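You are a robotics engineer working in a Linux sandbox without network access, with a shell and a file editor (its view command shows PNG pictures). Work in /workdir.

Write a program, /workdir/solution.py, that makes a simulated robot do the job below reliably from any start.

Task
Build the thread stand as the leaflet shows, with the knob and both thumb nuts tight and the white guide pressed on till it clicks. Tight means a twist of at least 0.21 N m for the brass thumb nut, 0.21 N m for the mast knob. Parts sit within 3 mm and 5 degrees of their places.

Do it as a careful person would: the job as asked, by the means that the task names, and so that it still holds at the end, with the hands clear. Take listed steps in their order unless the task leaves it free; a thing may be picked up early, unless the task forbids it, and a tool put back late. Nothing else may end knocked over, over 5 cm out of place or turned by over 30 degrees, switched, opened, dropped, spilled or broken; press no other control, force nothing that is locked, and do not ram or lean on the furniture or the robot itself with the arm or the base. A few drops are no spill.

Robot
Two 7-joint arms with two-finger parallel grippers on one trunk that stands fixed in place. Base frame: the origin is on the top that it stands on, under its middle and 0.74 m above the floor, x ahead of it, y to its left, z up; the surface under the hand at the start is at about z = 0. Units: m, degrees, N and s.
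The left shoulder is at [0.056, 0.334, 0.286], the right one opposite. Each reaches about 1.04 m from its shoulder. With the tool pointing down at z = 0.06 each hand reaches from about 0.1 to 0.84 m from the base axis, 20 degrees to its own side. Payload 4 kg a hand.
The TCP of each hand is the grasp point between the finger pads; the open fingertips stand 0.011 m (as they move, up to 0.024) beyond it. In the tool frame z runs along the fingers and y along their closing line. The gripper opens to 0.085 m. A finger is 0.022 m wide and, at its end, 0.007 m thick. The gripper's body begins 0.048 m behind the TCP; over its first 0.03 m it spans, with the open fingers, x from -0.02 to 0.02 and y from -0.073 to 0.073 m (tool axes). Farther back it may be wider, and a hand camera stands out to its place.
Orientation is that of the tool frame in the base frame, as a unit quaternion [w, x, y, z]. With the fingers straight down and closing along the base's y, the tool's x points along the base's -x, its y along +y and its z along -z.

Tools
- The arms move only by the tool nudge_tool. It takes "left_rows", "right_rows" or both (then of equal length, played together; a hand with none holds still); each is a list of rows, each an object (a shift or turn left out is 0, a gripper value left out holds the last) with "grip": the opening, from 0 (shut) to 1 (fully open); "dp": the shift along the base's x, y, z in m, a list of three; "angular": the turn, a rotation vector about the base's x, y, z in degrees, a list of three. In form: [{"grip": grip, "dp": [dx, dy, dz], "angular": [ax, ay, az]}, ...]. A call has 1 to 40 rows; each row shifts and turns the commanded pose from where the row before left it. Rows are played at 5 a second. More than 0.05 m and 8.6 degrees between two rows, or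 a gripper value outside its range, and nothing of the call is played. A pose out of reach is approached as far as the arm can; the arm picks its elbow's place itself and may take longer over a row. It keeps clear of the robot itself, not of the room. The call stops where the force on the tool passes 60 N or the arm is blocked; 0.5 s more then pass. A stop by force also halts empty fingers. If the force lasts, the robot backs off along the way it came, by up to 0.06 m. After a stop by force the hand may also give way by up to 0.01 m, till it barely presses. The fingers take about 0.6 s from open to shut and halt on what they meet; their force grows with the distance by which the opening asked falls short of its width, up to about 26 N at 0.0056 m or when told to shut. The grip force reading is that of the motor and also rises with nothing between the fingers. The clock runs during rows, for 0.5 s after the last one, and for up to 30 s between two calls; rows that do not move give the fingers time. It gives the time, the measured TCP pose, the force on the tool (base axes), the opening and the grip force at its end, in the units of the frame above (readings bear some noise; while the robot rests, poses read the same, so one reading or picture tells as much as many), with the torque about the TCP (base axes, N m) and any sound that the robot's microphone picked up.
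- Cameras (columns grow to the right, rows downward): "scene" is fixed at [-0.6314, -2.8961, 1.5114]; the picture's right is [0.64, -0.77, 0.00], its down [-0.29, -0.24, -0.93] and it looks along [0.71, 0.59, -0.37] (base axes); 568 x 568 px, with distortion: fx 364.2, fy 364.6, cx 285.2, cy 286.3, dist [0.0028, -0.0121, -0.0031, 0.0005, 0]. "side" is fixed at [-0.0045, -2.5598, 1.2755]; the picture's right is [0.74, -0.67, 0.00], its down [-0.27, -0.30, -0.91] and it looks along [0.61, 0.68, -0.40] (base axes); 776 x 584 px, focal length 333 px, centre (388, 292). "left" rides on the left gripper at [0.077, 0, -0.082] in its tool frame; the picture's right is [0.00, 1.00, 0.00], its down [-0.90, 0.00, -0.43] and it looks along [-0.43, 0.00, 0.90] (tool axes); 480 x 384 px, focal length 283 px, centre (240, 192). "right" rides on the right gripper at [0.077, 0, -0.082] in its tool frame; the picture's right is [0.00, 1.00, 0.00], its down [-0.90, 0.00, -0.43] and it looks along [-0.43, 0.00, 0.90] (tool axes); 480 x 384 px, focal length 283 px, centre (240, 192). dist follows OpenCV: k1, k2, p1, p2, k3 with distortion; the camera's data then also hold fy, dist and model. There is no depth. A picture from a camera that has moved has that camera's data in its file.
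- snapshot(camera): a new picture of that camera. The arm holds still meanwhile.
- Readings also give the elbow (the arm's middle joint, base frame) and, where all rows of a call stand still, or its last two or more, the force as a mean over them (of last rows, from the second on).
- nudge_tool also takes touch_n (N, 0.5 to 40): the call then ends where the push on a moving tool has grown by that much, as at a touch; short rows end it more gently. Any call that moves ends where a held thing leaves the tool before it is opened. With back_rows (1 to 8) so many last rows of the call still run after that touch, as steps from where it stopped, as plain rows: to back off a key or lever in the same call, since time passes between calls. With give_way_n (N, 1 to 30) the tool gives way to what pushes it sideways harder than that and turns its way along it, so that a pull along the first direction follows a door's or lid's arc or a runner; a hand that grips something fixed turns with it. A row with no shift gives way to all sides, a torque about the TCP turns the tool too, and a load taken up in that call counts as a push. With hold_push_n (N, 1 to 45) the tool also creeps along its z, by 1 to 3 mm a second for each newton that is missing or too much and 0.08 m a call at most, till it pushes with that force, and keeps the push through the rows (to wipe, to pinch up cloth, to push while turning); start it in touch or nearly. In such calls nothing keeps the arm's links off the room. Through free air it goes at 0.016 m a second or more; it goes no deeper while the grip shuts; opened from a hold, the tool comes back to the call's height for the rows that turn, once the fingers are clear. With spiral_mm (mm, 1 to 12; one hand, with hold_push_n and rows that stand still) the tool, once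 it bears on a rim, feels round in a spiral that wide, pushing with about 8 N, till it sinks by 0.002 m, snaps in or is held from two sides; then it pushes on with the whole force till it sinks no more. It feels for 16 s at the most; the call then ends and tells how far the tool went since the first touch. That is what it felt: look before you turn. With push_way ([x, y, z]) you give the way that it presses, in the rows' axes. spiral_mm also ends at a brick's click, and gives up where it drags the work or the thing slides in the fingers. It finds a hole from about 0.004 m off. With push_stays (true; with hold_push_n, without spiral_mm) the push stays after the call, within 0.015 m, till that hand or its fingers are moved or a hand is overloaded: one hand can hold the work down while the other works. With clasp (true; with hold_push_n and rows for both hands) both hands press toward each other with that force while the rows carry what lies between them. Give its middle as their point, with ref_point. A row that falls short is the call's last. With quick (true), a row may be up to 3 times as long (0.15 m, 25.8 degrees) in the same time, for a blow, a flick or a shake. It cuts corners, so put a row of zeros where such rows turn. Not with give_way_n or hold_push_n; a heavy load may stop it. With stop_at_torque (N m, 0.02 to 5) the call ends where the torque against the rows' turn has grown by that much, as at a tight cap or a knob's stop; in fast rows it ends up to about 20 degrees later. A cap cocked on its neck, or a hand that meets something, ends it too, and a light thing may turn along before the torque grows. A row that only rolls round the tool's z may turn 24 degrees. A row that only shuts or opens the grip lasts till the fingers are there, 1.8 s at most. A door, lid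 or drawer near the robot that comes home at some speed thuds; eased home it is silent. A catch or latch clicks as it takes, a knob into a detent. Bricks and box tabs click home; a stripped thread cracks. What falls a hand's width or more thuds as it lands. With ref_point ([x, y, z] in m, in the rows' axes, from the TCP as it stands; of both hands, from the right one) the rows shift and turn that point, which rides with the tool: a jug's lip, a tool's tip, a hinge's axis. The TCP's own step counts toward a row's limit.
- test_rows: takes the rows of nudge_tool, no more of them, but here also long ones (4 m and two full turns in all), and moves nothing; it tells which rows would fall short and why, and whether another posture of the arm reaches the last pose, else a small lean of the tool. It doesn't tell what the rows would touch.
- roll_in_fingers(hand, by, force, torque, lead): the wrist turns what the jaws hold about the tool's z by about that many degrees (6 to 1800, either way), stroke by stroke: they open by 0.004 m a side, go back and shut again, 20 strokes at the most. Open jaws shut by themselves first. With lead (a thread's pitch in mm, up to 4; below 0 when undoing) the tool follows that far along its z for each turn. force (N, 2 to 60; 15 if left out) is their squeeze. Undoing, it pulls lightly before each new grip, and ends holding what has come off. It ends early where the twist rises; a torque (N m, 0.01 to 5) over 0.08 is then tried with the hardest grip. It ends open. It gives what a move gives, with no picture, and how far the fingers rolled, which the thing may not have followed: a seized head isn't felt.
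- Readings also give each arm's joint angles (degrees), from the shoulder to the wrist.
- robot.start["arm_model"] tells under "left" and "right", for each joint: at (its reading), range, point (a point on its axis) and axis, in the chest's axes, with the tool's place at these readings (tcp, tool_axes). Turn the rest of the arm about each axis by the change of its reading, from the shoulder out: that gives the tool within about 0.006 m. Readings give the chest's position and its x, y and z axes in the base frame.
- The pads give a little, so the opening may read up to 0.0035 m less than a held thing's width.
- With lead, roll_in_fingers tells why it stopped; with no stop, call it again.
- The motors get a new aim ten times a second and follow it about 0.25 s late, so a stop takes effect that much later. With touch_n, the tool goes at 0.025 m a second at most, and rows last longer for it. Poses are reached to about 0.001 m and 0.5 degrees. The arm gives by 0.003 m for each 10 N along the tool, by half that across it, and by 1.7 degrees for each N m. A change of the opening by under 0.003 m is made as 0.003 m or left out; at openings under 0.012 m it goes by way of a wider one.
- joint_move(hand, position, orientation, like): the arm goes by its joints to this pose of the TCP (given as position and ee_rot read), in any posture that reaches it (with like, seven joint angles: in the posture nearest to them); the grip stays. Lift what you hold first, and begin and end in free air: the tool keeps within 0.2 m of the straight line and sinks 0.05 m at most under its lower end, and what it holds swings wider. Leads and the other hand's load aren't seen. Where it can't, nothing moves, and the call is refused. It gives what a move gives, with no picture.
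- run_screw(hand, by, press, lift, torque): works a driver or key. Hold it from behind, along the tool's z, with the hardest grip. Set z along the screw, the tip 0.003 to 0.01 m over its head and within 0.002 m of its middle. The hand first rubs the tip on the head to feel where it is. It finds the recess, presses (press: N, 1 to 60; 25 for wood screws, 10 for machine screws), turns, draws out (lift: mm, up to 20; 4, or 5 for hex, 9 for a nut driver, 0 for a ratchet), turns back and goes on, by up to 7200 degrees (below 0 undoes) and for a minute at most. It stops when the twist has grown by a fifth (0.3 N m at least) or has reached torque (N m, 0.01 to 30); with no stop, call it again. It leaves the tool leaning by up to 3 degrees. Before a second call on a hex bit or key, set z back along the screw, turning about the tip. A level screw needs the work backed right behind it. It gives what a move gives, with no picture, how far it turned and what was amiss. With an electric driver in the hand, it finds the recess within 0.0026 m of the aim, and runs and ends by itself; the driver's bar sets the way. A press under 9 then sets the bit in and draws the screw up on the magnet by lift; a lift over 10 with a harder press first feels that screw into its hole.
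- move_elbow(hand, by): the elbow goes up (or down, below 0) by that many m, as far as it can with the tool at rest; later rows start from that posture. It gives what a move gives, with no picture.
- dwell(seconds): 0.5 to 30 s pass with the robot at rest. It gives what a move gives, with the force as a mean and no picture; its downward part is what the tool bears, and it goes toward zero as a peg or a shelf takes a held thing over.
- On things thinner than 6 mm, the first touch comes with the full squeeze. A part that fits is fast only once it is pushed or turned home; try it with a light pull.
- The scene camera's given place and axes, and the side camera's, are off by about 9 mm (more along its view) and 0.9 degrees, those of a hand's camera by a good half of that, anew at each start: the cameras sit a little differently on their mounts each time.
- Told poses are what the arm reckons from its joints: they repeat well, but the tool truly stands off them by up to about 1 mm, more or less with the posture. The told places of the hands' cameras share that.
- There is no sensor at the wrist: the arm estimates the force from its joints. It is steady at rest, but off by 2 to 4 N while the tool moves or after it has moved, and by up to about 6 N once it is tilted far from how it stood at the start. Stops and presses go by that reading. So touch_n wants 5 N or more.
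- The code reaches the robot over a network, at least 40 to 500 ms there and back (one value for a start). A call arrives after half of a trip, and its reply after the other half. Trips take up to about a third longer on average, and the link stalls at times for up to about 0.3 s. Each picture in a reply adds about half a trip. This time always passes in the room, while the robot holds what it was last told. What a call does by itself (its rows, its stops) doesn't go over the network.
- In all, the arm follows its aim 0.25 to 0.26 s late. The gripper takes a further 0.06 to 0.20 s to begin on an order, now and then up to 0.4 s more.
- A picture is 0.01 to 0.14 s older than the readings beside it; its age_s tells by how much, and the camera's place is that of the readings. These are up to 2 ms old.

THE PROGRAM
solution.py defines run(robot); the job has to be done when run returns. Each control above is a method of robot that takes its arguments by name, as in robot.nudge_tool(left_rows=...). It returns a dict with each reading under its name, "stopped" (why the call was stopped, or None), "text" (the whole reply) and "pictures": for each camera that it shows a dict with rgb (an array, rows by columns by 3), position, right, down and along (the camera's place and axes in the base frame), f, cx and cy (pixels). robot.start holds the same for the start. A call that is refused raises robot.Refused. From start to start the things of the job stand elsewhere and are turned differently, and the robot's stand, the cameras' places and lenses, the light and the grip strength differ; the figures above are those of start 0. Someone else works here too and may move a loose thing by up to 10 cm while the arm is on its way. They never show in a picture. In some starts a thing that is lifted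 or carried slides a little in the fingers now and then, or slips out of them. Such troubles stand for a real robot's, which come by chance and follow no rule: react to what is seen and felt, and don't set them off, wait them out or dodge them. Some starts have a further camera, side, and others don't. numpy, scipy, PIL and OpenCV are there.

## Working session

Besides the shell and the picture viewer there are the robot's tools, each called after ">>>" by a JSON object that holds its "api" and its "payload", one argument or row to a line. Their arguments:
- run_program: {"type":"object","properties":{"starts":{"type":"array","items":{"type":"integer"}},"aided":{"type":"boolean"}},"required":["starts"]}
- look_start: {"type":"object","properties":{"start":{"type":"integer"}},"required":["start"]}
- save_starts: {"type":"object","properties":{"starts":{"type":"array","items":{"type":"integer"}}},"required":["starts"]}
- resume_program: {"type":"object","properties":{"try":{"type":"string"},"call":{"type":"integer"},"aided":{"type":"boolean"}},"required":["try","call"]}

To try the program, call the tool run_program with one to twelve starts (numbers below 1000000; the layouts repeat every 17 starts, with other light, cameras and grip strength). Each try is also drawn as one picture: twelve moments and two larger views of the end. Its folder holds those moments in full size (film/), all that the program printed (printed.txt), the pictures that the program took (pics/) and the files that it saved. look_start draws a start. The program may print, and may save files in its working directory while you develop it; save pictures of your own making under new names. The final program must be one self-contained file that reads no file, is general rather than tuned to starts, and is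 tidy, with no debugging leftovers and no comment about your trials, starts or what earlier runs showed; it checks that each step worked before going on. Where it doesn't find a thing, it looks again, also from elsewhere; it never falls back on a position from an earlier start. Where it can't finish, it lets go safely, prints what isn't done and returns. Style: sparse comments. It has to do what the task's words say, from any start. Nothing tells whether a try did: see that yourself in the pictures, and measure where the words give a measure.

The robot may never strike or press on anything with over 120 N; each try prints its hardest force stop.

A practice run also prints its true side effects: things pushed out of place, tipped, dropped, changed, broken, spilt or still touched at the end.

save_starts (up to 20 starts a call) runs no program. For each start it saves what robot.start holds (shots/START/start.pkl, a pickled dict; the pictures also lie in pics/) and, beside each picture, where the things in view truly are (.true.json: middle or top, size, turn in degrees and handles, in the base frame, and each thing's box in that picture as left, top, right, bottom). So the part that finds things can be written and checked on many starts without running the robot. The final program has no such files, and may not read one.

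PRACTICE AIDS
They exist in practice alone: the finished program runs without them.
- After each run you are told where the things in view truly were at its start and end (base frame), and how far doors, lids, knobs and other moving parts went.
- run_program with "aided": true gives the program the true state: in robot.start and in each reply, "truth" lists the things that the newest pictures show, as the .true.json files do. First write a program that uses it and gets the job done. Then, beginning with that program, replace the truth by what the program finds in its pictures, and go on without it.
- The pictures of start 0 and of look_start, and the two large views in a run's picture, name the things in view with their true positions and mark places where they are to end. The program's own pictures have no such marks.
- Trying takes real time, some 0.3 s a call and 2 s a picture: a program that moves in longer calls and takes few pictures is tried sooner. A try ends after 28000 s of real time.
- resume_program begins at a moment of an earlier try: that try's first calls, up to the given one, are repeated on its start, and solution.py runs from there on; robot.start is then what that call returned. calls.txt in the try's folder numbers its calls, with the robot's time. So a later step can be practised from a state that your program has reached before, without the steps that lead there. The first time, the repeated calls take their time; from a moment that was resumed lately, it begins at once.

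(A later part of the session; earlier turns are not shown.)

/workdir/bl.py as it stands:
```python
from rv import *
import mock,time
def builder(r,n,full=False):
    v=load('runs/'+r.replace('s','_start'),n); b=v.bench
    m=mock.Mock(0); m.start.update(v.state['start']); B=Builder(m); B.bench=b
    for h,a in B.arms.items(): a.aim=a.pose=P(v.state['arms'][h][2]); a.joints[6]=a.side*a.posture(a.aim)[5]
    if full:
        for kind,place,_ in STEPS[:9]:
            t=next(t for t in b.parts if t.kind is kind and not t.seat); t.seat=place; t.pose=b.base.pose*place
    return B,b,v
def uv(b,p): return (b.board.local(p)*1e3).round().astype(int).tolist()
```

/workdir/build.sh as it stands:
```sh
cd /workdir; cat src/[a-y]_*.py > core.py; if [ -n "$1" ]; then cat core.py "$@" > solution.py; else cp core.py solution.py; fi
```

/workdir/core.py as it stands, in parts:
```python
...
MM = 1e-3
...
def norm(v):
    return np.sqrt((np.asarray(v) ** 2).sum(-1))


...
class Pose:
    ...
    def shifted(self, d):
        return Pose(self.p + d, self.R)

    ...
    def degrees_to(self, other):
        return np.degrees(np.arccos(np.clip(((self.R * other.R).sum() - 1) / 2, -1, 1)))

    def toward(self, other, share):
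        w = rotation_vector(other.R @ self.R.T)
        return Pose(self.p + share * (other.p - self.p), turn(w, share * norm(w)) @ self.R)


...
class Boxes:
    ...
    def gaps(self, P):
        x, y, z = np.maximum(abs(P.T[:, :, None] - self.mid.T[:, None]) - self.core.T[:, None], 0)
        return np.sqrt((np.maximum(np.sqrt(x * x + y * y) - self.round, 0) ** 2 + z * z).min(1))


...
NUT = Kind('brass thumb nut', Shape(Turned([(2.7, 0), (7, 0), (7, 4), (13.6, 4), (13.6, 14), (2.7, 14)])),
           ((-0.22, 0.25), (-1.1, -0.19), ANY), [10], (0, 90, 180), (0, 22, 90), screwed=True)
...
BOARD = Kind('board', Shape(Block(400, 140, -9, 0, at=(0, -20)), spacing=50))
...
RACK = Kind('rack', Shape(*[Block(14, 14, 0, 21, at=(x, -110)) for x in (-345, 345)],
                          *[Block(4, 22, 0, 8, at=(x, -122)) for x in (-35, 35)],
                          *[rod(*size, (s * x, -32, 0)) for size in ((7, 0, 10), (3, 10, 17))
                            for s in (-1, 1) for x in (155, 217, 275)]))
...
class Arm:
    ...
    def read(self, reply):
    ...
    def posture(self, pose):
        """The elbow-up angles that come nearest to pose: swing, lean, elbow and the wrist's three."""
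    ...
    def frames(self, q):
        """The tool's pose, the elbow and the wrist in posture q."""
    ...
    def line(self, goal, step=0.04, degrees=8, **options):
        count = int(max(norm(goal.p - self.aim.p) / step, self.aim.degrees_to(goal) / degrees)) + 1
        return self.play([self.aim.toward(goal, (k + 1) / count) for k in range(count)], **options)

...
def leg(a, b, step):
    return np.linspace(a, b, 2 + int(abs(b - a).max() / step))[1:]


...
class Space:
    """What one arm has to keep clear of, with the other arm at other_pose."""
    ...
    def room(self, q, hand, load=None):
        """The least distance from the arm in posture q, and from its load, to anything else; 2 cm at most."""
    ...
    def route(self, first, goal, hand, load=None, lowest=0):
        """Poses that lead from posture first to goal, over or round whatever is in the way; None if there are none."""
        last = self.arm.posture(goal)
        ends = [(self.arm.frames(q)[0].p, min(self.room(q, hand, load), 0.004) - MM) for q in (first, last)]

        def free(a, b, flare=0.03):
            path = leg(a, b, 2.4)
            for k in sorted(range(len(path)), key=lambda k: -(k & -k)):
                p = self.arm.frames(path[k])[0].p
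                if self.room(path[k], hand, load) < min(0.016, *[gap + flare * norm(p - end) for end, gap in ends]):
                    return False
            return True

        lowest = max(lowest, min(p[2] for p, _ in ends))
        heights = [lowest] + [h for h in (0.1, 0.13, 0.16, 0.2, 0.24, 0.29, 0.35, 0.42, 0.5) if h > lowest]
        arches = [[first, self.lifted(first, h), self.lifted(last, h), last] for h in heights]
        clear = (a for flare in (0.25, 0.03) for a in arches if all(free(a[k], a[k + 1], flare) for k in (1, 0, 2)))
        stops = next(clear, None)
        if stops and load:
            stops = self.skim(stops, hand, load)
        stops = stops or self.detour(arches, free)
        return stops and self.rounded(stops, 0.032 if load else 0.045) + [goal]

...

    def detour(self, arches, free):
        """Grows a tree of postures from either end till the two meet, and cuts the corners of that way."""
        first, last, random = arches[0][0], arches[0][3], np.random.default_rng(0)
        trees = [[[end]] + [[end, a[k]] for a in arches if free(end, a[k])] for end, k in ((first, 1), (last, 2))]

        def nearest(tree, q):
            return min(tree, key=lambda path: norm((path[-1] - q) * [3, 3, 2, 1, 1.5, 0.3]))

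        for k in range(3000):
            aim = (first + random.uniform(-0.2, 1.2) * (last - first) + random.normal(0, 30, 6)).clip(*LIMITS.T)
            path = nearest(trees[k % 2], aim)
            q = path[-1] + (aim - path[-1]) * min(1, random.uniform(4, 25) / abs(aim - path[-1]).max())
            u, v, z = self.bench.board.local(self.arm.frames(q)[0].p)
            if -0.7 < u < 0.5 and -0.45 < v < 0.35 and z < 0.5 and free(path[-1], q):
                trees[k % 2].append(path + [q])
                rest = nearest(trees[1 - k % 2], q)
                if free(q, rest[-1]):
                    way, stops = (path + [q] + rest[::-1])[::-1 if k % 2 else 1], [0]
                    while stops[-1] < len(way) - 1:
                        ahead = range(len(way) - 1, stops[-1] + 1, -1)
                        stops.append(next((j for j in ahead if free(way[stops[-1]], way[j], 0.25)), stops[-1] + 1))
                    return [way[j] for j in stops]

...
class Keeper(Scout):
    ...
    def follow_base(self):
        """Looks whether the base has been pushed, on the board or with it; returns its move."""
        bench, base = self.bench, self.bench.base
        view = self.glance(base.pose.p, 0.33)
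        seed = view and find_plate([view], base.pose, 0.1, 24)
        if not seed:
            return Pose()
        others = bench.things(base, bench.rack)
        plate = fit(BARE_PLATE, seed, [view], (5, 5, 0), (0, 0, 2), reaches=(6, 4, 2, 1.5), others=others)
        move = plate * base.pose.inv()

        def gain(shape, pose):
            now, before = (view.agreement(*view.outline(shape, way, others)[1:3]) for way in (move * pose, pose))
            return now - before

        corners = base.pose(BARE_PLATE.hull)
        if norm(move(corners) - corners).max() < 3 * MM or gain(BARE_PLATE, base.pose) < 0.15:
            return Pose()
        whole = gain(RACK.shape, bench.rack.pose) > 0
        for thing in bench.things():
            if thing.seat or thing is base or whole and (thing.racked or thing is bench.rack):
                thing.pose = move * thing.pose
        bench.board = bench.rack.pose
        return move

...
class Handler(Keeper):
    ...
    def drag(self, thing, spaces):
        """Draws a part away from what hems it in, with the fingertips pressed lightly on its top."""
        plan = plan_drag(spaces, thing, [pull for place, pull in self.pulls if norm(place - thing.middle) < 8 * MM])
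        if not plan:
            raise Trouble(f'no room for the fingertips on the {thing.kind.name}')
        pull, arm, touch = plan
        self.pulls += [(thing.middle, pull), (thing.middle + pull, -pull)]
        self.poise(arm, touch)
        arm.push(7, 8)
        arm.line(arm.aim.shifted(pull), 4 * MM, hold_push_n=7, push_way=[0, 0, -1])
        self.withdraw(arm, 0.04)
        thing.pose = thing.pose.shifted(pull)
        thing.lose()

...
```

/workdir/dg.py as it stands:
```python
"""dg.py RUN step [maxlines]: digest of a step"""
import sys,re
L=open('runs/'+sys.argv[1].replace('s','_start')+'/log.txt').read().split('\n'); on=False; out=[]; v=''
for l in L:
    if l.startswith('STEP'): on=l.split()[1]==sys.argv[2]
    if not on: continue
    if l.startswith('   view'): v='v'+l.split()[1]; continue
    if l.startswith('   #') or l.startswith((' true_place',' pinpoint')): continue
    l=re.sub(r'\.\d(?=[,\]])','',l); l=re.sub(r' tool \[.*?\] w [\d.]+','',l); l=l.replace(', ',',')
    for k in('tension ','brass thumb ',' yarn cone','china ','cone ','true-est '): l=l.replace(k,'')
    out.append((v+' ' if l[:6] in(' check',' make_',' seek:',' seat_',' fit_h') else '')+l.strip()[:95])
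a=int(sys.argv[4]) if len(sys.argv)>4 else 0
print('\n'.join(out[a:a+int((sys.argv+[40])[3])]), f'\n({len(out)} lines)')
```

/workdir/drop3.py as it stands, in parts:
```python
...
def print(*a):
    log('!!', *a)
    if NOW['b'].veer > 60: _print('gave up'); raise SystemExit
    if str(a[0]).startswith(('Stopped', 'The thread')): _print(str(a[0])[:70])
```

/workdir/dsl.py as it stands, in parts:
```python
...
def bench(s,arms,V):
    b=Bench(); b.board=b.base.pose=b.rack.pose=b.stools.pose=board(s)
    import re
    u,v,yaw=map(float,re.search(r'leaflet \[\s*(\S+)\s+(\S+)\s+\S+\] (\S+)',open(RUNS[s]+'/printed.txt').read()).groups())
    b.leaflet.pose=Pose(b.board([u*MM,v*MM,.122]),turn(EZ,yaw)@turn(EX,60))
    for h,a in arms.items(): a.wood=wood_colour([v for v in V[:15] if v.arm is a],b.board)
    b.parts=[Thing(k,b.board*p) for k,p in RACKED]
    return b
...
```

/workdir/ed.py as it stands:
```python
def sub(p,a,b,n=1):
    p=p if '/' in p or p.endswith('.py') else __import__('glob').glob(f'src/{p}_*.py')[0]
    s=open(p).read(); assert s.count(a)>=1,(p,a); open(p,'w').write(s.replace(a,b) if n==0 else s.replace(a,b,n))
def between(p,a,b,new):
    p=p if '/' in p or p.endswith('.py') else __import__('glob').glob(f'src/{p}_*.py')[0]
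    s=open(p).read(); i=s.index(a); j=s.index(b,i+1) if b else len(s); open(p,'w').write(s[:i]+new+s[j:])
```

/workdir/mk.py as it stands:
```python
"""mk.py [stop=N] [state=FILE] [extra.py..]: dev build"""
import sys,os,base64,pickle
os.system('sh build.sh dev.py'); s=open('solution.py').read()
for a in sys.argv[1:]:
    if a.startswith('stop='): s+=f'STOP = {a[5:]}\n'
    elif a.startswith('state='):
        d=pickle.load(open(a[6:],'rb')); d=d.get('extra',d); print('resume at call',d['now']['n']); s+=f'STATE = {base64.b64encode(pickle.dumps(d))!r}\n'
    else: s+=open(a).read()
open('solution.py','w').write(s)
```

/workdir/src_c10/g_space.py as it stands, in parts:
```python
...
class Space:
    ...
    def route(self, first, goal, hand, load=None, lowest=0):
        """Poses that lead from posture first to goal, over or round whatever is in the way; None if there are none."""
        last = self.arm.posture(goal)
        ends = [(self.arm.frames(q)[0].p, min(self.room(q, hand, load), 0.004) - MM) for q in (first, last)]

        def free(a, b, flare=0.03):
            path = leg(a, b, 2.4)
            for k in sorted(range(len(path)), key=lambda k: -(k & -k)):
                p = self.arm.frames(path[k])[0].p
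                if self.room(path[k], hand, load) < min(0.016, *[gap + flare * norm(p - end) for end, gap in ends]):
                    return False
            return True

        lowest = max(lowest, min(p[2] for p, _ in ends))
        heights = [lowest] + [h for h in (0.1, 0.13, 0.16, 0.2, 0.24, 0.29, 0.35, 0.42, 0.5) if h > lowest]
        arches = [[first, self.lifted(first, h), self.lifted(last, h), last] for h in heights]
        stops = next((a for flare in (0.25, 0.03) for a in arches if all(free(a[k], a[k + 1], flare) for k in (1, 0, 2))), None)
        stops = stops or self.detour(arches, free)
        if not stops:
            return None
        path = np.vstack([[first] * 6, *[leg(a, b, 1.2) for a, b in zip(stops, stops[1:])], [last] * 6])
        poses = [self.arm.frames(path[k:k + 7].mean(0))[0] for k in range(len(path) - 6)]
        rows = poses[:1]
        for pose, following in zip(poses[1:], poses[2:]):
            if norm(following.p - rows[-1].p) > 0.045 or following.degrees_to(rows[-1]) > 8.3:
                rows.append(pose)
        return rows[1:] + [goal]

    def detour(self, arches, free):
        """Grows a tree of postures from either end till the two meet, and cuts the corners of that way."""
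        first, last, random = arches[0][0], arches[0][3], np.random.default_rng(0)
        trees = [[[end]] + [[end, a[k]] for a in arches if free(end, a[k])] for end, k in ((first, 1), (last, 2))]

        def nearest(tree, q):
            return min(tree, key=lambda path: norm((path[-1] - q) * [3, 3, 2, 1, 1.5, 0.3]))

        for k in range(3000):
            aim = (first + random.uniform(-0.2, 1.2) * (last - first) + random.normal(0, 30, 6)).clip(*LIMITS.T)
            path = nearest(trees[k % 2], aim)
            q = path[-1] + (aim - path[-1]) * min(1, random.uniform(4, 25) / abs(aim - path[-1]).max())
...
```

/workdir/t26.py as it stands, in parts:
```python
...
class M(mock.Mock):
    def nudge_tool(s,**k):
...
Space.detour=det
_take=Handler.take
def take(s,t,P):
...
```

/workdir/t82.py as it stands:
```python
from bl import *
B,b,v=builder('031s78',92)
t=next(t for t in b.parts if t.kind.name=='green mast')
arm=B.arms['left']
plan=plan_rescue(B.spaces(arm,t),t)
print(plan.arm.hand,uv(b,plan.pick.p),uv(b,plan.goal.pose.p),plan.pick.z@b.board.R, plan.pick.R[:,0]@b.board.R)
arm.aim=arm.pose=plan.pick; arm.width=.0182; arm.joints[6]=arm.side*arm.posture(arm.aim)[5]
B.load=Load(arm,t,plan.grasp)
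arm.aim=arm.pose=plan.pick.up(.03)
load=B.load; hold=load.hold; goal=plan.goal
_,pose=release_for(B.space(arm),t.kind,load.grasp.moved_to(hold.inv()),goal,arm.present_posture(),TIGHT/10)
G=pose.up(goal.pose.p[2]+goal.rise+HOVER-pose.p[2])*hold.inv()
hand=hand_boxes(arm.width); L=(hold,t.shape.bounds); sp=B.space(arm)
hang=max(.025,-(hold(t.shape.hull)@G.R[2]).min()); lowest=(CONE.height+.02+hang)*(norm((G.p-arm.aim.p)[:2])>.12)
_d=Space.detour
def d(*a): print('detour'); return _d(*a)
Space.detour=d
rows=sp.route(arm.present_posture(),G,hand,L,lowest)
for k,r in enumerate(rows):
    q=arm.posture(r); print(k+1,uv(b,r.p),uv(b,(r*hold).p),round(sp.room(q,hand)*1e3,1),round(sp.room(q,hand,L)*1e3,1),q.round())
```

```bash
cd /workdir; export OMP_NUM_THREADS=1; cp -r src src_c12; python3 - <<'E'
from ed import *
sub('j',"whole = gain(RACK.shape, bench.rack.pose) > 0","whole = gain(BOARD.shape, bench.rack.pose) > 0.35")
between('g',"        def free(a, b, flare=0.03):","        lowest = max(",'''        def roomy(q, flare, slack=0):
            p = self.arm.frames(q)[0].p
            return self.room(q, hand, load) + slack >= min(0.016, *[gap + flare * norm(p - end) for end, gap in ends])

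        def free(a, b, flare=0.03):
            path = leg(a, b, 2.4)
            return all(roomy(path[k], flare) for k in sorted(range(len(path)), key=lambda k: -(k & -k)))

''')
between('g',"        return stops and self.rounded(","    def detour",'''        if not stops:
            return None
        rows = self.rounded(stops, 1.2, 0.032 if load else 0.045, 8.3) + [goal]
        swept = [a.toward(b, share) for a, b in zip([self.arm.frames(first)[0], *rows], rows) for share in (0.5, 1)]
        if all(roomy(self.arm.posture(pose), 0.01, MM) for pose in swept):
            return rows
        return self.rounded(stops, 0.2, 0.01, 4) + [goal]

    def rounded(self, stops, tick, step, degrees):
        """Poses, at most so far apart, along the way through these postures, its corners rounded over a few ticks."""
        along = np.r_[0, np.cumsum(abs(np.diff(stops, axis=0)).max(1))]
        ticks = np.arange(-6 * tick, along[-1] + 7 * tick, tick)
        path = np.column_stack([np.interp(ticks, along, joint) for joint in np.transpose(stops)])
        poses = [self.arm.frames(path[k:k + 7].mean(0))[0] for k in range(len(path) - 6)]
        rows = poses[:1]
        for pose, following in zip(poses[1:], poses[2:]):
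            if norm(following.p - rows[-1].p) > step or following.degrees_to(rows[-1]) > degrees:
                rows.append(pose)
        return rows[1:]

''')
E
sh build.sh; python3 t82.py | sed -n 1,14p; cat >> t26.py <<'E'
E
python3 - <<'E'
s=open('/workdir/t26.py').read()
if '_ro=' not in s:
    s=s.replace("_take=Handler.take","""_ro=Space.rounded
def ro(s,st,tick,*a):
    r=_ro(s,st,tick,*a)
    if tick<1: print(f' slow{len(r)}@{len(B.built)}',end='')
    return r
Space.rounded=ro
_take=Handler.take""")
    open('/workdir/t26.py','w').write(s)
E
(timeout 500 python3 t26.py 1 2 3 5 > o1.txt 2>&1 & timeout 500 python3 t26.py 9 12 13 16 > o2.txt 2>&1; wait); cat o1.txt o2.txt
```

```text
left [24, -25, 43] [-135, -120, 9] [-1.13875635e-18  1.34989917e-18 -1.00000000e+00] [-9.97176464e-01 -7.50939441e-02 -2.09278315e-18]
1 [15, -32, 97] [-70, -50, 77] 20.0 2.8 [-29.  39.  89.   0.  51.  94.]
2 [6, -38, 100] [-76, -67, 80] 17.9 6.3 [-30.  39.  88.   0.  52.  85.]
3 [-3, -44, 108] [-80, -83, 88] 20.0 14.3 [-31.  39.  87.   0.  54.  77.]
4 [-12, -50, 104] [-84, -98, 84] 18.7 12.0 [-33.  40.  86.   0.  54.  68.]
5 [-21, -55, 94] [-86, -113, 73] 12.6 9.6 [-34.  41.  86.   0.  53.  60.]
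6 [-30, -61, 107] [-87, -126, 86] 18.3 16.7 [-35.  41.  84.   0.  55.  52.]
7 [-39, -66, 109] [-88, -138, 88] 19.4 16.6 [-36.  41.  84.   0.  56.  43.]
8 [-49, -71, 109] [-88, -148, 88] 19.5 15.2 [-37.  41.  83.   0.  56.  35.]
9 [-59, -76, 109] [-88, -158, 88] 19.9 15.6 [-38.  42.  82.   0.  57.  26.]
10 [-69, -80, 118] [-87, -165, 98] 20.0 20.0 [-39.  41.  80.   0.  59.  18.]
11 [-79, -85, 120] [-86, -171, 99] 20.0 20.0 [-40.  42.  79.   0.  59.  10.]
12 [-89, -89, 120] [-86, -176, 99] 20.0 20.0 [-41.  42.  79.   0.  60.   1.]
13 [-100, -93, 113] [-85, -178, 92] 20.0 20.0 [-42.  43.  78.   0.  59.  -7.]
s 1 na guide:l58t90>[-152 -128] na guide:r114t60>[-160 -120] humb nut:r43t15>[-220 -100] cork pad:l63t0 cork pad:l101t45>[180  60] e holder:l132t60>[180  80] | robot 817s calls 326 cpu 82s
s 2 na guide:r112t60 humb nut:l49t15>[-160 -100] ver mast:l98t60>[-111 -120] e holder:l65t30 ver mast:r87t60 | robot 791s calls 302 cpu 101s
s 3 na guide:r93t30 | robot 719s calls 280 cpu 55s
s 5 na guide:r72t90>[-152 -128] na guide:r115t60>[-160 -120] humb nut:r41t15>[-160 -100] ver mast:l75t60>[349  80] cork pad:l67t30 ver mast:l83t60 | robot 801s calls 317 cpu 105s
s 9 na guide:r84t90>[-132 -128] na guide:r116t60>[-140 -120] ver mast:l83t60>[269  20] humb nut:l61t30>[-140 -120] cork pad:l77t15 cork pad:l67t0 ver mast:l53t90>[-131 -120] ver mast:l91t60 | robot 848s calls 330 cpu 90s
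s 12 na guide:r120t60 D6(0s) cork pad:l88t15 e holder:l58t90>[-153 -120] D4(0s) D3(0s) e holder:l123t60 ver mast:l74t60>[ 269 -120] ver mast:l80t60 | robot 802s calls 301 cpu 99s
s 13 na guide:r111t60>[-160 -120] humb nut:l49t15>[-160 -100] arn cone:l54t105>[-124 -200] arn cone:r59t60>[-160 -200] | robot 827s calls 320 cpu 73s
s 16 na guide:l73t90>[-132 -128] na guide:r113t60>[-140 -120] ver mast:l77t45>[ 269 -120] humb nut:l66t30>[-160 -100] e holder:l55t90>[-153 -120] D3(0s) D3(0s) e holder:r126t60>[-160 -120] arn cone:l51t105>[-124 -200] D4(0s) arn cone:r59t60>[-160 -200] ver mast:l84t45 | robot 922s calls 360 cpu 130s
```

```bash
cd /workdir; export OMP_NUM_THREADS=1; cat >> t82.py <<'E'
print('--')
for s in np.linspace(0,1,9):
    r=arm.aim.toward(rows[0],s); q=arm.posture(r); print(uv(b,r.p),uv(b,(r*hold).p),round(sp.room(q,hand)*1e3,1),round(sp.room(q,hand,L)*1e3,1))
print([(x.kind.name,uv(b,x.middle)) for x in b.parts if x.kind is NUT])
E
python3 t82.py | sed -n '/^--/,$p'; sed -n '/^class Boxes/,/^class [A-Z]/p' src/b_shapes.py | head -40; grep -n "bounds" src/b_shapes.py
```

```text
--
[24, -25, 73] [-63, -31, 52] 4.5 0.0
[22, -26, 76] [-64, -34, 55] 6.9 0.0
[21, -26, 79] [-65, -36, 58] 8.5 0.0
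[20, -27, 82] [-66, -38, 61] 10.5 0.0
[19, -28, 85] [-67, -41, 64] 13.0 0.0
[18, -29, 88] [-68, -43, 67] 15.8 0.0
[17, -30, 91] [-69, -45, 71] 18.7 0.0
[16, -31, 94] [-70, -48, 74] 20.0 0.0
[15, -32, 97] [-70, -50, 77] 20.0 2.8
[('brass thumb nut', [-66, -52, 58]), ('brass thumb nut', [66, -52, 58])]
class Boxes:
    """Boxes given as x0, x1, y0, y1, z0, z1 and, perhaps, the radius of their edges along z."""

    def __init__(self, boxes):
        spans = np.array([box[:6] for box in boxes]).reshape(-1, 3, 2) * MM
        self.round = np.array([sum(box[6:]) for box in boxes]) * MM
        self.mid, half = spans.mean(2), np.ptp(spans, axis=2) / 2
        self.corners = self.mid[:, None] + grid((-1, 1), (-1, 1), (-1, 1)) * half[:, None]
        self.core = half - self.round[:, None] * [1, 1, 0]

    def gaps(self, P):
        x, y, z = np.maximum(abs(P.T[:, :, None] - self.mid.T[:, None]) - self.core.T[:, None], 0)
        return np.sqrt((np.maximum(np.sqrt(x * x + y * y) - self.round, 0) ** 2 + z * z).min(1))


class Shape:
119:        self.bounds = Boxes([np.c_[self.skin.min(0), self.skin.max(0)].ravel() / MM])
```

```bash
cd /workdir; grep -n "\.gaps(\|\.bounds\|\.gap(\|\.room(" src/* | cut -c1-170; sed -n 108,152p src/b_shapes.py
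```

```text
src/b_shapes.py:119:        self.bounds = Boxes([np.c_[self.skin.min(0), self.skin.max(0)].ravel() / MM])
src/g_space.py:37:                    (boxes.gaps(frame.local(balls[:, :3])) - balls[:, 3]).min(), 0.02)
src/g_space.py:40:            near[near] = boxes.gaps(frame.local(self.cells[near])) < least + 0.026
src/g_space.py:41:            least = boxes.gaps(frame.local(self.points[near[self.cell_of]])).min(initial=least)
src/g_space.py:48:        least = self.gap(tool, hand, balls)
src/g_space.py:54:            least = min(least, self.gap(tool * load[0], load[1], balls))
src/g_space.py:58:        return self.arm.reaches(pose) and self.room(self.arm.posture(pose), hand, load) >= margin
src/g_space.py:72:        ends = [(self.arm.frames(q)[0].p, self.room(q, hand, load) - MM) for q in arch[::3]]
src/g_space.py:93:        ends = [(self.arm.frames(q)[0].p, min(self.room(q, hand, load), 0.004) - MM) for q in (first, last)]
src/g_space.py:97:            return self.room(q, hand, load) + slack >= min(0.016, *[gap + flare * norm(p - end) for end, gap in ends])
src/h_plan.py:23:        gap = hand_boxes(self.width + 2 * MM).gaps(np.c_[x, y, z]).min()
src/h_plan.py:107:        room = space.room(q, hand)
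src/i_scout.py:52:            load = self.load.hold, self.load.thing.shape.bounds
src/l_build.py:15:        while sign * roll < STROKE and space.room([*q, roll + 10 * sign], self.load.grasp.letting_go) > 2 * MM:

class Shape:
    def __init__(self, *solids, spacing=3):
        self.solids = solids
        skins = [s.surface(spacing * MM) for s in solids]
        self.skin = np.vstack(skins)
        self.spans = np.array([(P.min(0), P.max(0)) for P in skins])
        self.hull = self.skin[ConvexHull(self.skin).vertices]
        self.height = self.skin[:, 2].max()
        self.middle = (self.skin.min(0) + self.skin.max(0)) / 2
        self.radius = norm(self.skin - self.middle).max()
        self.bounds = Boxes([np.c_[self.skin.min(0), self.skin.max(0)].ravel() / MM])

    def inside(self, P):
        return np.any([s.inside(P) for s in self.solids], 0)

    def hides(self, P, eye):
        """Which of the points lie behind this shape as seen from eye."""
        way = unit(eye - P) + 1e-9
        ends = (self.spans[:, :, None] - P) / way
        firsts, lasts = ends.min(1).max(2).clip(0.8 * MM), np.minimum(ends.max(1).min(2), norm(eye - P))
        hidden = np.zeros(len(P), bool)
        for k in np.nonzero((firsts < lasts).any(1))[0]:
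            hit = firsts[k] < lasts[k]
            steps = firsts[k, hit, None] + (lasts - firsts)[k, hit, None] * (np.arange(16) / 16) ** 1.6
            hidden[hit] |= self.solids[k].inside(P[hit, None] + steps[..., None] * way[hit, None]).any(1)
        return hidden

    def outline(self, eye, spacing):
        """The edges seen from eye: points, tangents, and outward normals (zero on inner creases)."""
        P, T, A, B = map(np.vstack, zip(*[s.edges(eye, spacing) for s in self.solids]))
        front_a, front_b = ((eye - P) * A).sum(1) > 0, ((eye - P) * B).sum(1) > 0
        rim = front_a != front_b
        keep = (rim | (front_a & front_b & ((A * B).sum(1) < 0.75))) & (P[:, 2] > -MM)
        P, T, N = P[keep], T[keep], (unit(A + B) * rim[:, None])[keep]
        seen = ~self.hides(P, eye)
        return P[seen], T[seen], N[seen]


def rod(r, z0, z1, at=(0, 0, 0)):
    return Turned([(0, z0), (r, z0), (r, z1), (0, z1)], at)


def ring(inner, outer, z0, z1, at=(0, 0, 0)):
    return Turned([(inner, z0), (outer, z0), (outer, z1), (inner, z1)], at)
```

```bash
cd /workdir; cat src/l_build.py
```

```text
# ---------------------------------------------------------------- screwing

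class Screwing:
    """Turns a load that bears on its stud by strokes of the wrist; the goal keeps count of the degrees."""

    def __init__(self, load, space, goal, axis):
        self.load, self.arm, self.goal = load, load.arm, goal
        self.seat = np.r_[axis[:2], goal.pose.p[2] + 0.5 * MM + load.hold.inv().p[2]]
        self.low, self.high = (self.free_roll(space, sign) for sign in (-1, 1))

    def free_roll(self, space, sign):
        *q, roll = self.arm.present_posture()
        while sign * roll < STROKE and space.room([*q, roll + 10 * sign], self.load.grasp.letting_go) > 2 * MM:
            roll += 10 * sign
        return np.clip(roll, -STROKE, STROKE)

    def turn(self, degrees, step, **options):
        start = self.arm.roll
        stopped = self.arm.play(rolls(self.arm.aim, degrees, step), **options)
        self.goal.turned += self.arm.roll - start
        return bool(stopped)

    def stroke(self, start, degrees, step=23.5, sink=0, **options):
        """Takes a new grip at this roll of the wrist and turns; tells whether the twist stopped it."""
        aim = self.arm.aim
        upright = Pose([*self.seat[:2], max(aim.p[2] - sink, self.seat[2])], swing(aim.z, -EZ) @ aim.R)
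        back = rolls(upright, start - self.arm.roll)
        self.arm.play([aim, upright, *back, back[-1]], self.load.grasp.loose, 0)
        if self.load.slipped():
            raise Trouble(f'the {self.load.thing.kind.name} has come off')
        return self.turn(degrees, step, **options)

    def holds(self, torque, degrees=42):
        return self.stroke(min(self.arm.roll, self.high - degrees), degrees, 3, stop_at_torque=torque)

    def tighten(self, torque):
        """Whether the load holds against this twist, both before and after some last hard turns."""
        if not self.holds(torque):
            return False
        for _ in range(3):
            if self.holds(0.5, 30):
                break
        return all(self.holds(torque) for _ in range(1 if self.goal.turned > 2200 else 2))

    def run(self):
        """Tells whether the load is on and tight; one that jams at once is undone again."""
        span = self.high - self.low
        if span < 60:
            return False
        sink = LEAD * span / 360
        self.arm.push(5, 4)
        self.turn(max(0, self.high - self.arm.roll), 15, hold_push_n=5, stop_at_torque=0.45)
        self.arm.line(self.arm.pose)
        torque = 0.28
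        while not (self.stroke(self.low, span, sink=sink, stop_at_torque=torque) and self.tighten(torque)):
            if self.goal.turned > 4200:
                raise Trouble(f'the {self.load.thing.kind.name} does not get tight')
            torque = 0.28 if self.goal.turned < 3000 else 0.23
        if self.goal.turned > 1400:
            return True
        for _ in range(int(self.goal.turned / span) + 2):
            self.stroke(self.high, -span, sink=-sink)
        return False


# ---------------------------------------------------------------- building

class Builder(Handler):
    def __init__(self, robot):
        super().__init__(robot)
        self.built = []

    def true_place(self, view, goal):
        """The shift from where goal is thought to be to where this view shows it."""
        bench, base = self.bench, self.bench.base
        plate = fit(BARE_PLATE, base.pose, [view], (1, 1, 0.5), (0.05, 0.05, 0.2), others=bench.things(base))
        top = goal.pose.up(goal.rise).p
        shift = plate(base.pose.local(top)) - top
        for mast in [t for t in self.built if t.kind.turns == 4][-1:]:
            seed = mast.pose.shifted(shift)
            seen = fit(mast.shape, seed, [view], (0.7, 0.7, 0.5), (0.5, 0.5, 1), others=bench.things(mast))
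            shift = seen(mast.pose.local(top)) - top
        return shift * [1, 1, 0]

    def screw(self, goal, axis):
        """Tells whether the load is screwed tight; after a trouble it is left on its thread."""
        thing = self.load.thing
        try:
            return Screwing(self.load, self.space(self.load.arm), goal, axis).run()
        except Trouble:
            self.let_go(goal.pose)
            thing.lose()
            raise

    def insert(self, goal):
        """Puts the load on its post or into its socket; a nut or the knob is screwed tight."""
        load = self.load
        arm, kind = load.arm, load.thing.kind
        if goal.engages(load.thing):
            if self.screw(goal, arm.aim.p):
                return
            self.lift(goal.rise + HOVER)
        for attempt in range(3):
            view, pose = self.hover(goal, jolted=attempt > 0)
            if kind.screwed and (angle(load.hold.z, -EZ) > 5 or abs(load.hold(kind.shape.middle)[0]) > 3 * MM):
                raise Trouble(f'the {kind.name} has slid in the fingers')
            pose = pose.shifted(self.true_place(view, goal))
            depth = goal.pose.p[2] + goal.rise - pose.p[2]
            tool = pose * load.hold.inv()
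            left = self.lower(tool, depth)
            if kind.screwed:
                goal.turned = 0
                if abs(left - depth) < 6 * MM and self.screw(goal, pose.p):
                    return
            elif attempt or left < depth + 3.5 * MM:
                for spiral in (left > depth - 5 * MM, True):
                    if arm.pose.p[2] - tool.p[2] > 3 * MM:
                        arm.push(10, 8, **{'spiral_mm': 4} if spiral else {})
                *aside, left = arm.pose.p - tool.p
                enough = 0.006 if attempt == 2 and kind.turns == 4 else 0.012
                if norm(aside) < 5.5 * MM and left < max(3 * MM, depth - enough):
                    return
            arm.line(arm.aim.up(tool.p[2] + depth + HOVER - arm.aim.p[2]), 0.005)
            arm.reckon()
        raise Trouble(f'the {kind.name} does not go on')

    def press(self, thing):
        """Presses the guide down with the shut fingertips till it clicks."""
        top = thing.pose.up(thing.shape.height + MM).p
        for arm in sorted(self.arms.values(), key=lambda a: norm(a.pose.p - thing.middle)) * 2:
            plan = not self.clicked() and plan_touch(self.spaces(arm, thing), top, 0.03 * EZ)
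            if plan:
                with reported():
                    arm, touch = plan
                    self.poise(arm, touch)
                    for newtons in (6, 22, 32, 44):
                        if not self.clicked():
                            arm.push(newtons, 8)
                    self.withdraw(arm, 0.04)
        if not self.clicked():
            raise Trouble('the guide has not clicked')

    def clicked(self):
        return any(sound in arm.heard for arm in self.arms.values() for sound in ('snap', 'click'))

    def views_round(self, view, thing, slant):
        """This view and then, as they are asked for, views of the part from other sides."""
        yield view
        for side in (-45, 45, 135):
            yield from filter(None, [self.look_at(view.arm, thing.middle, 0.2, side, slant)])

    def seat_in(self, view, thing, goal):
        """By what margin the view shows the part on its post (one from above tells less), and how high up."""
        others, best = self.bench.things(thing), (-1, 0)
        least = 0.48 if angle(view.camera.p - thing.middle, EZ) < 38 else 0.22 if thing.kind is SPRING else 0.33
        for rise in np.arange(0, goal.rise + 2 * MM, 1.5 * MM):
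            pose = fit(thing.shape, goal.pose.up(rise), [view], (1, 1, 0.7), (1, 1, 1), others=others, reaches=(2, 1.5))
            score = likeness(thing.kind, pose, [view], others) - 0.1 * (rise > 2.5 * MM)
            best = max(best, (score - least, pose.p[2] - goal.pose.p[2]))
        return best

    def confirm(self, thing, view, goal):
        """Makes sure from pictures that the part is down on its place."""
        readings = []
        for view in self.views_round(view, thing, -30):
            readings.append(self.seat_in(view, thing, goal))
            if readings[-1][0] > 0 and readings[-1][1] < 3.3 * MM:
                return
        margin, rise = max(readings)
        thing.pose, thing.racked = goal.pose.up(rise), True
        if margin <= 0:
            thing.lose()
        raise Trouble(f'the {thing.kind.name} is not down on its place')

    def skew(self, view, beam):
        """By how many degrees the guide arm is turned from its place."""
        place, others = self.bench.base.pose * beam.seat, self.bench.things(beam)
        for view in self.views_round(view, beam, 15):
            poses = [fit(beam.shape, place * at(0, 0, 0, yaw), [view], (2, 2, 1), (1, 1, 4), others=others,
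                         reaches=(5, 3, 2, 1.5)) for yaw in range(-12, 13, 3)]
            score, yaw = max((likeness(beam.kind, pose, [view], others), bearing(place.R.T @ pose.R[:, 0]))
                             for pose in poses)
            if score > 0.35:
                return yaw
        raise Trouble('the guide arm is not to be made out')

    def square(self, view, grasp):
        """Tightening the knob twists the masts in their play; this turns them back, by the knob."""
        arm, beam = view.arm, next(t for t in self.built if t.kind is GUIDE_ARM)
        for _ in range(6):
            above = view.tool
            skew = self.skew(view, beam)
            if abs(skew) < 1.5:
                return
            self.travel(arm, above, grasp.loose)
            arm.line(above.up(-grasp.back), 0.01)
            arm.grip(0)
            arm.play(rolls(arm.aim, skew, 1), stop_at_torque=0.22)
            self.withdraw(arm, grasp.back, grasp.loose)
            view = self.look(arm)
        raise Trouble('the guide arm stands askew')

    def put_on(self, kind, goal):
        """Brings a part of this kind to goal, perhaps by way of a resting place; returns it, its grasp and a view."""
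        for _ in range(12):
            free = [t for t in self.bench.parts if t.kind is kind and not t.seat]
            thing = min(free, key=lambda t: norm(t.middle - goal.pose.p) if t.pose else 0)
            try:
                step = self.fetch(thing, goal)
                if step is not goal:
                    self.set_down(step)
                    continue
                grasp = self.load.grasp
                self.insert(goal)
                view = self.let_go(goal.pose)
                self.confirm(thing, view, goal)
                return thing, grasp, view
            except Trouble as trouble:
                print(trouble)
                self.recover()
                goal.pose = self.follow_base() * goal.pose
                if not thing.pose and thing.haunts and goal.bears(thing.haunts[-1]):
                    thing.haunts[2:] = [Thing(kind, goal.pose.up(rise), racked=True) for rise in (0, goal.rise)]
        raise Trouble(f'the {kind.name} could not be fitted')

    def build_in(self, kind, place, entry):
        thing, grasp, view = self.put_on(kind, Goal(kind.shape, self.bench.base.pose * place, BOARD_TOP + entry * MM))
        thing.seat = place
        self.forgive()
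        if kind is GUIDE:
            self.press(thing)
        if kind is KNOB:
            self.square(view, grasp)
        self.built.append(thing)

    def build(self):
        for step in STEPS[len(self.built):]:
            self.build_in(*step)

    def clear_off(self):
        for arm in self.arms.values():
            try:
                self.travel(arm, PARKED[arm.hand], FULL_OPENING)
            except Trouble:
                self.withdraw(arm, 0.1)


def run(robot):
    builder = Builder(robot)
    try:
        builder.get_bearings()
        builder.take_stock()
        builder.build()
        print('The thread stand is built.')
    except Trouble as trouble:
        print(f'Stopped: {trouble}. Not done:', ', '.join(step[0].name for step in STEPS[len(builder.built):]))
    builder.clear_off()
```

```bash
cd /workdir; export OMP_NUM_THREADS=1; sed -n 18,28p src/h_plan.py; sed -n 100,112p src/h_plan.py; python3 - <<'E'
from ed import *
between('b',"    def gaps(self, P):","\n\nclass Shape",'''    def gaps(self, P):
        """How far each point is from the nearest box; below zero inside one."""
        x, y, z = abs(P.T[:, :, None] - self.mid.T[:, None]) - self.core.T[:, None]
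        return beyond(beyond(x, y) - self.round, z).min(1)
''')
sub('b',"class Boxes:",'''def beyond(a, b):
    """The signed distance from a rectangle, given those from its two nearest sides."""
    return np.sqrt(np.maximum(a, 0) ** 2 + np.maximum(b, 0) ** 2) + np.minimum(np.maximum(a, b), 0)


class Boxes:''')
E
grep -n "beyond" src/* | cut -c1-120; sh build.sh; python3 t82.py | sed -n 1,16p;  (timeout 500 python3 t26.py 1 2 3 5 > o1.txt 2>&1 & timeout 500 python3 t26.py 9 12 13 16 > o2.txt 2>&1; wait); cat o1.txt o2.txt
```

```text
        self.width = 2 * abs(y[(abs(x) < 11.5 * MM) & (z < tip + 0.5 * MM)]).max(initial=0)
        self.opening, self.loose = min(FULL_OPENING, self.width + 14 * MM), self.width + 9 * MM
        self.back = max(0.045, tip - z.min() + 0.02)
        self.taking, self.letting_go = hand_boxes(self.width, self.opening), hand_boxes(self.width, self.loose)
        self.mishaps = 0
        gap = hand_boxes(self.width + 2 * MM).gaps(np.c_[x, y, z]).min()
        self.sound = abs(self.width - wide) < 3.5 * MM and gap > 0

    def snug(self):
        grasp = copy.copy(self)
        grasp.opening, grasp.taking = self.loose, self.letting_go
            if screwing:
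                strain += 0.2 * max(0, q[5] + STROKE) if q[2] > 38 else np.inf
            options.append((0.3 * slope + 0.04 * abs(q - posture).max() + strain, q, pose, tool))
    best = np.inf, None, None
    for effort, q, pose, tool in sorted(options, key=lambda option: option[0]):
        if effort >= best[0]:
            break
        room = space.room(q, hand)
        cost = effort + 2.5 * max(0, 10 - room / MM)
        ways = (share * way for way in (-grasp.back * tool.z, onward)
                for share in np.linspace(1, 0, max(3, int(norm(way) / 0.018)), endpoint=False))
        if room >= clearance and cost < best[0] and all(space.allows(tool.shifted(d), hand, clearance) for d in ways):
            best = cost, pose, q
src/b_shapes.py:94:def beyond(a, b):
src/b_shapes.py:112:        return beyond(beyond(x, y) - self.round, z).min(1)
src/e_arm.py:16:    """How far the fingertips stand beyond the TCP."""
left [24, -25, 43] [-135, -120, 9] [-1.13875635e-18  1.34989917e-18 -1.00000000e+00] [-9.97176464e-01 -7.50939441e-02 -2.09278315e-18]
detour
1 [30, -21, 82] [-54, -38, 59] 5.0 0.7 [-28.  39.  94.   2.  45.  94.]
2 [25, -18, 110] [-56, -47, 86] 19.7 5.6 [-29.  34.  96.   4.  44.  85.]
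3 [19, -14, 137] [-57, -54, 113] 20.0 2.4 [-30.  30.  99.   5.  44.  75.]
4 [13, -8, 162] [-57, -58, 141] 20.0 10.9 [-32.  26. 101.   7.  43.  65.]
5 [7, -1, 187] [-57, -61, 168] 20.0 20.0 [-33.  21. 104.   9.  42.  56.]
6 [0, 8, 210] [-55, -61, 196] 20.0 20.0 [-34.  17. 106.  11.  41.  46.]
7 [-6, 17, 232] [-53, -58, 224] 20.0 20.0 [-35.  13. 109.  12.  41.  37.]
8 [-12, 28, 253] [-50, -53, 251] 20.0 20.0 [-37.   8. 111.  14.  40.  27.]
9 [-19, 33, 267] [-47, -52, 271] 20.0 20.0 [-38.   6. 113.  15.  40.  17.]
10 [-29, 18, 259] [-46, -70, 266] 20.0 20.0 [-39.   8. 110.  14.  41.   9.]
11 [-39, 1, 249] [-45, -88, 257] 20.0 20.0 [-40.  12. 107.  13.  42.   1.]
12 [-51, -15, 238] [-44, -104, 246] 20.0 20.0 [-41.  15. 104.  12.  43.  -8.]
13 [-63, -30, 226] [-45, -117, 232] 20.0 20.0 [-43.  19. 101.  11.  45. -16.]
14 [-77, -44, 213] [-46, -128, 217] 20.0 20.0 [-44.  22.  98.  10.  46. -25.]
s 1 na guide:l58t90>[-152 -128] na guide:r114t60>[-160 -120] humb nut:r43t15>[-220 -100] cork pad:l63t0 cork pad:l101t45>[180  60] e holder:l132t60>[180  80] | robot 821s calls 326 cpu 102s
s 2 na guide:r112t60 humb nut:l49t15>[-160 -100] ver mast:l98t60>[-111 -120] e holder:l65t30 ver mast:r87t60 | robot 791s calls 302 cpu 93s
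s 3 na guide:r93t30 | robot 719s calls 280 cpu 59s
s 5 na guide:r72t90>[-152 -128] na guide:r115t60>[-160 -120] humb nut:r41t15>[-160 -100] ver mast:l75t60>[349  80] cork pad:l67t30 ver mast:l83t60 | robot 801s calls 317 cpu 100s
s 9 na guide:r84t90>[-132 -128] na guide:r116t60>[-140 -120] ver mast:l83t60>[269  20] humb nut:l61t30>[-140 -120] cork pad:l77t15 cork pad:l67t0 ver mast:l53t90>[-131 -120] ver mast:l91t60 | robot 848s calls 330 cpu 104s
s 12 na guide:r120t60 D6(0s) cork pad:l88t15 e holder:l58t90>[-153 -120] D4(0s) D3(0s) e holder:l123t60 ver mast:l74t60>[ 269 -120] ver mast:l80t60 | robot 802s calls 301 cpu 98s
s 13 na guide:r111t60>[-160 -120] humb nut:l49t15>[-160 -100] arn cone:l54t105>[-124 -200] arn cone:r59t60>[-160 -200] | robot 827s calls 320 cpu 79s
s 16 na guide:l73t90>[-132 -128] na guide:r113t60>[-140 -120] ver mast:l77t45>[ 269 -120] humb nut:l66t30>[-160 -100] e holder:l55t90>[-153 -120] D3(0s) D3(0s) e holder:r126t60>[-160 -120] arn cone:l51t105>[-124 -200] D4(0s) arn cone:r59t60>[-160 -200] ver mast:l84t45 | robot 922s calls 360 cpu 121s
```

```bash
cd /workdir; python3 dg.py 031s83 17 45; echo; python3 dg.py 031s97 16 30
```

```text
STEP 17 guide arm after call 451 t1169.6 cpu 111
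v115 check: True guide arm [0,-122,13] t1 s0.00R | [-1,0,0] t0
plan: left cost 29 tilt 0 to [-0,32,248]
DROP guide arm 5 [2,-94,168]
!! the guide arm slipped out
follow_base: [0,0,0] 0.0
v125 make_out: True at [3,-94,41] guide arm [3,-84,11] t135 s0.62 | [-0,0,-0] t135 (22s)
v125 seek: guide arm [3,-84,11] t135 s0.62 (32s)
v126 check: True guide arm [2,-84,11] t135 s0.62LR | [-0,0,-0] t135
plan: none
plan: none
plan: none
plan: none
plan_rescue: none (3s)
!! the guide arm lay where it could not be taken
follow_base: [0,0,0] 0.0
v136 make_out: False at [-109,-84,11] guide arm LOST | true [0,-85,5] t180 (21s)
v139 make_out: True at [3,-94,41] guide arm [0,-86,4] t0 s0.63 | [-0,0,0] t180 (22s)
v139 seek: guide arm [0,-86,4] t0 s0.63 (55s)
v140 check: True guide arm [0,-85,4] t3 s0.63LR | [-0,0,0] t180
plan: none (2s)
plan: none (2s)
plan: none (2s)
plan: none (2s)
plan_rescue: none (9s)
!! the guide arm lay where it could not be taken
follow_base: [0,0,0] 0.0
watch: ['guide arm LOST','purple [-66,32,79] t0 s0.76','orange [66,32,79] t0 s0.78']
v149 make_out: False at [112,-85,4] guide arm LOST | true [-433,-285,267] t139 (22s)
v152 make_out: False at [3,-94,41] guide arm LOST | true [-433,-285,267] t139 (22s)
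v155 make_out: False at [0,-121,13] guide arm LOST | true [-433,-285,267] t139 (23s)
v190 make_out: False at [-95,150,18] guide arm LOST | true [-421,-166,8] t83 (21s)
v193 make_out: False at [-32,70,18] guide arm LOST | true [-421,-166,8] t83 (20s)
!! the guide arm is not to be found
follow_base: [0,0,0] 0.0
v201 make_out: False at [112,-85,4] guide arm LOST | true [-421,-166,8] t83 (22s)
v204 make_out: False at [3,-94,41] guide arm LOST | true [-421,-166,8] t83 (21s)
v207 make_out: False at [0,-121,13] guide arm LOST | true [-421,-166,8] t83 (21s)
v243 make_out: False at [-31,70,18] guide arm LOST | true [-421,-166,8] t83 (23s)
v246 make_out: False at [-22,147,0] guide arm LOST | true [-421,-166,8] t83 (22s)
!! the guide arm is not to be found
END t2422.7 calls 769 views 246 cpu 582
 
(43 lines)

STEP 16 silver mast after call 453 t1119.0 cpu 153
v117 check: False silver mast [198,-120,8] t90 s0.65L | [0,0,0] t90
v118 check: True silver mast [199,-120,8] t90 s0.65 | [0,-0,0] t90
plan: left cost 80 tilt 60 to [0,32,127]
DROP silver mast 11 [33,31,225]
!! the silver mast slipped out
follow_base: [0,0,0] 0.0
v132 make_out: False at [33,31,41] silver mast LOST | true [25,9,75] t151 (23s)
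v135 make_out: False at [198,-119,41] silver mast LOST | true [25,9,75] t151 (21s)
v138 make_out: False at [1,-79,34] silver mast LOST | true [25,9,75] t151 (25s)
v141 make_out: False at [-28,-151,9] silver mast LOST | true [25,9,75] t151 (23s)
v182 make_out: False at [-345,-155,9] silver mast LOST | true [25,9,75] t151 (22s)
!! the silver mast is not to be found
follow_base: [0,0,0] 0.0
v191 make_out: False at [33,31,41] silver mast LOST | true [25,9,75] t151 (23s)
v194 make_out: False at [198,-119,41] silver mast LOST | true [25,9,75] t151 (24s)
v234 make_out: False at [-348,-146,9] silver mast LOST | true [25,9,75] t151 (21s)
v237 make_out: False at [3,-71,28] silver mast LOST | true [25,9,75] t151 (23s)
!! the silver mast is not to be found
END t2076.9 calls 727 views 237 cpu 624
 
(21 lines)
```

```bash
cd /workdir; cat > solution.py <<'E'
import numpy as np
def run(robot):
    def go(d,n,**k):
        r=robot.nudge_tool(right_rows=[{'dp':(np.array(d)/n).tolist(),'grip':0}]*n,**k)
        print(r['t'],r['right_position'],r['right_force'],str(r['stopped'])[:70]); return r
    go([.534-.4571,-.110+.049,-.20],8)
    go([0,0,-.022],2)
    go([0,0,0],8,hold_push_n=7,push_way=[0,0,-1])
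    try: go([-.04,.04,0],15,hold_push_n=7,push_way=[0,0,-1],touch_n=15)
    except robot.Refused as e: print('REFUSED',str(e)[:200])
    go([0,0,.05],3)
E
```

```text
(no output)
```

>>> {"api": "run_program", "payload": {
  "starts": [0],
  "aided": true
}}

```text
start 0: the program ran to its end; ended at 9 s after 5 calls; force stops 0; side effects: none; picture: runs/032_start0/film.png
truly, at the start (base frame, m): cone holder middle [0.194, -0.181, 0.027], turned -156.0 degrees; cork pad middle [0.433, -0.107, 0.014], turned 45.0 degrees; tension disc middle [0.422, -0.005, 0.021], turned 45.0 degrees; tension disc middle [0.378, -0.049, 0.021], turned 45.0 degrees; purple yarn cone middle [0.228, -0.095, 0.065], turned -38.0 degrees; tension spring middle [0.337, -0.09, 0.028], turned 45.0 degrees; cork pad middle [0.809, 0.401, 0.013], turned 61.0 degrees; tension disc middle [0.641, 0.214, 0.021], turned 45.0 degrees; cone holder middle [0.725, 0.427, 0.036], turned -26.0 degrees; tension disc middle [0.685, 0.258, 0.021], turned 45.0 degrees; tension spring middle [0.726, 0.299, 0.028], turned 45.0 degrees; green mast middle [0.343, -0.194, 0.075], turned 45.0 degrees; orange yarn cone middle [0.706, 0.033, 0.056], turned -78.0 degrees; silver mast middle [0.831, 0.293, 0.079], turned 45.0 degrees; guide arm middle [0.595, 0.041, 0.022], turned 45.0 degrees; china guide middle [0.358, 0.01, 0.018], turned 122.0 degrees
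truly, at the end (base frame, m): cone holder middle [0.194, -0.181, 0.027], turned -156.0 degrees; cork pad middle [0.433, -0.107, 0.014], turned 45.0 degrees; tension disc middle [0.422, -0.005, 0.021], turned 45.0 degrees; tension disc middle [0.378, -0.049, 0.021], turned 45.0 degrees; purple yarn cone middle [0.228, -0.095, 0.065], turned -38.0 degrees; cork pad middle [0.809, 0.401, 0.013], turned 61.0 degrees; tension disc middle [0.641, 0.214, 0.021], turned 45.0 degrees; cone holder middle [0.725, 0.427, 0.036], turned -26.0 degrees; tension disc middle [0.685, 0.258, 0.021], turned 45.0 degrees; tension spring middle [0.726, 0.299, 0.028], turned 45.0 degrees; green mast middle [0.343, -0.194, 0.075], turned 45.0 degrees; orange yarn cone middle [0.706, 0.033, 0.056], turned -78.0 degrees; silver mast middle [0.831, 0.293, 0.079], turned 45.0 degrees; guide arm middle [0.595, 0.041, 0.022], turned 45.0 degrees; china guide middle [0.357, 0.013, 0.018], turned 97.0 degrees; mast knob middle [0.585, 0.304, 0.021], turned -117.0 degrees
2.2 [0.5342, -0.1093, 0.0556] [-1.4, -1.5, 1.6] None
3.2 [0.5336, -0.1103, 0.0335] [0.4, 0.3, 1.7] None
5.4 [0.5343, -0.1096, 0.0236] [0.7, -0.2, 4.1] None
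7.4 [0.5255, -0.1004, 0.0237] [0.8, -2.2, 0.5] stopped in row 8 (right hand): the force on the tool changed by as muc
8.6 [0.5255, -0.1003, 0.0742] [0.0, 0.0, 0.0] None
```

```bash
cd /workdir; python3 - <<'E'
from ed import *
sub('k',"arm.line(arm.aim.shifted(pull), 4 * MM, hold_push_n=7, push_way=[0, 0, -1])","arm.line(arm.aim.shifted(pull), 4 * MM, hold_push_n=7, push_way=[0, 0, -1], touch_n=20)")
E
sh build.sh; python3 mk.py; tail -5 solution.py; grep -c DROP solution.py; python3 -c "import ast;ast.parse(open('solution.py').read())"
```

```text
        if HOOK[0]: HOOK[0](Builder(robot))
        else: _run(robot)
    except SystemExit: pass
    except Exception: log(traceback.format_exc()); _print('CRASH', traceback.format_exc()[-150:])
    log(f'END t{NOW["t"]} calls {NOW["n"]} views {NOW["v"]} cpu {time.process_time():.0f}')
0
```

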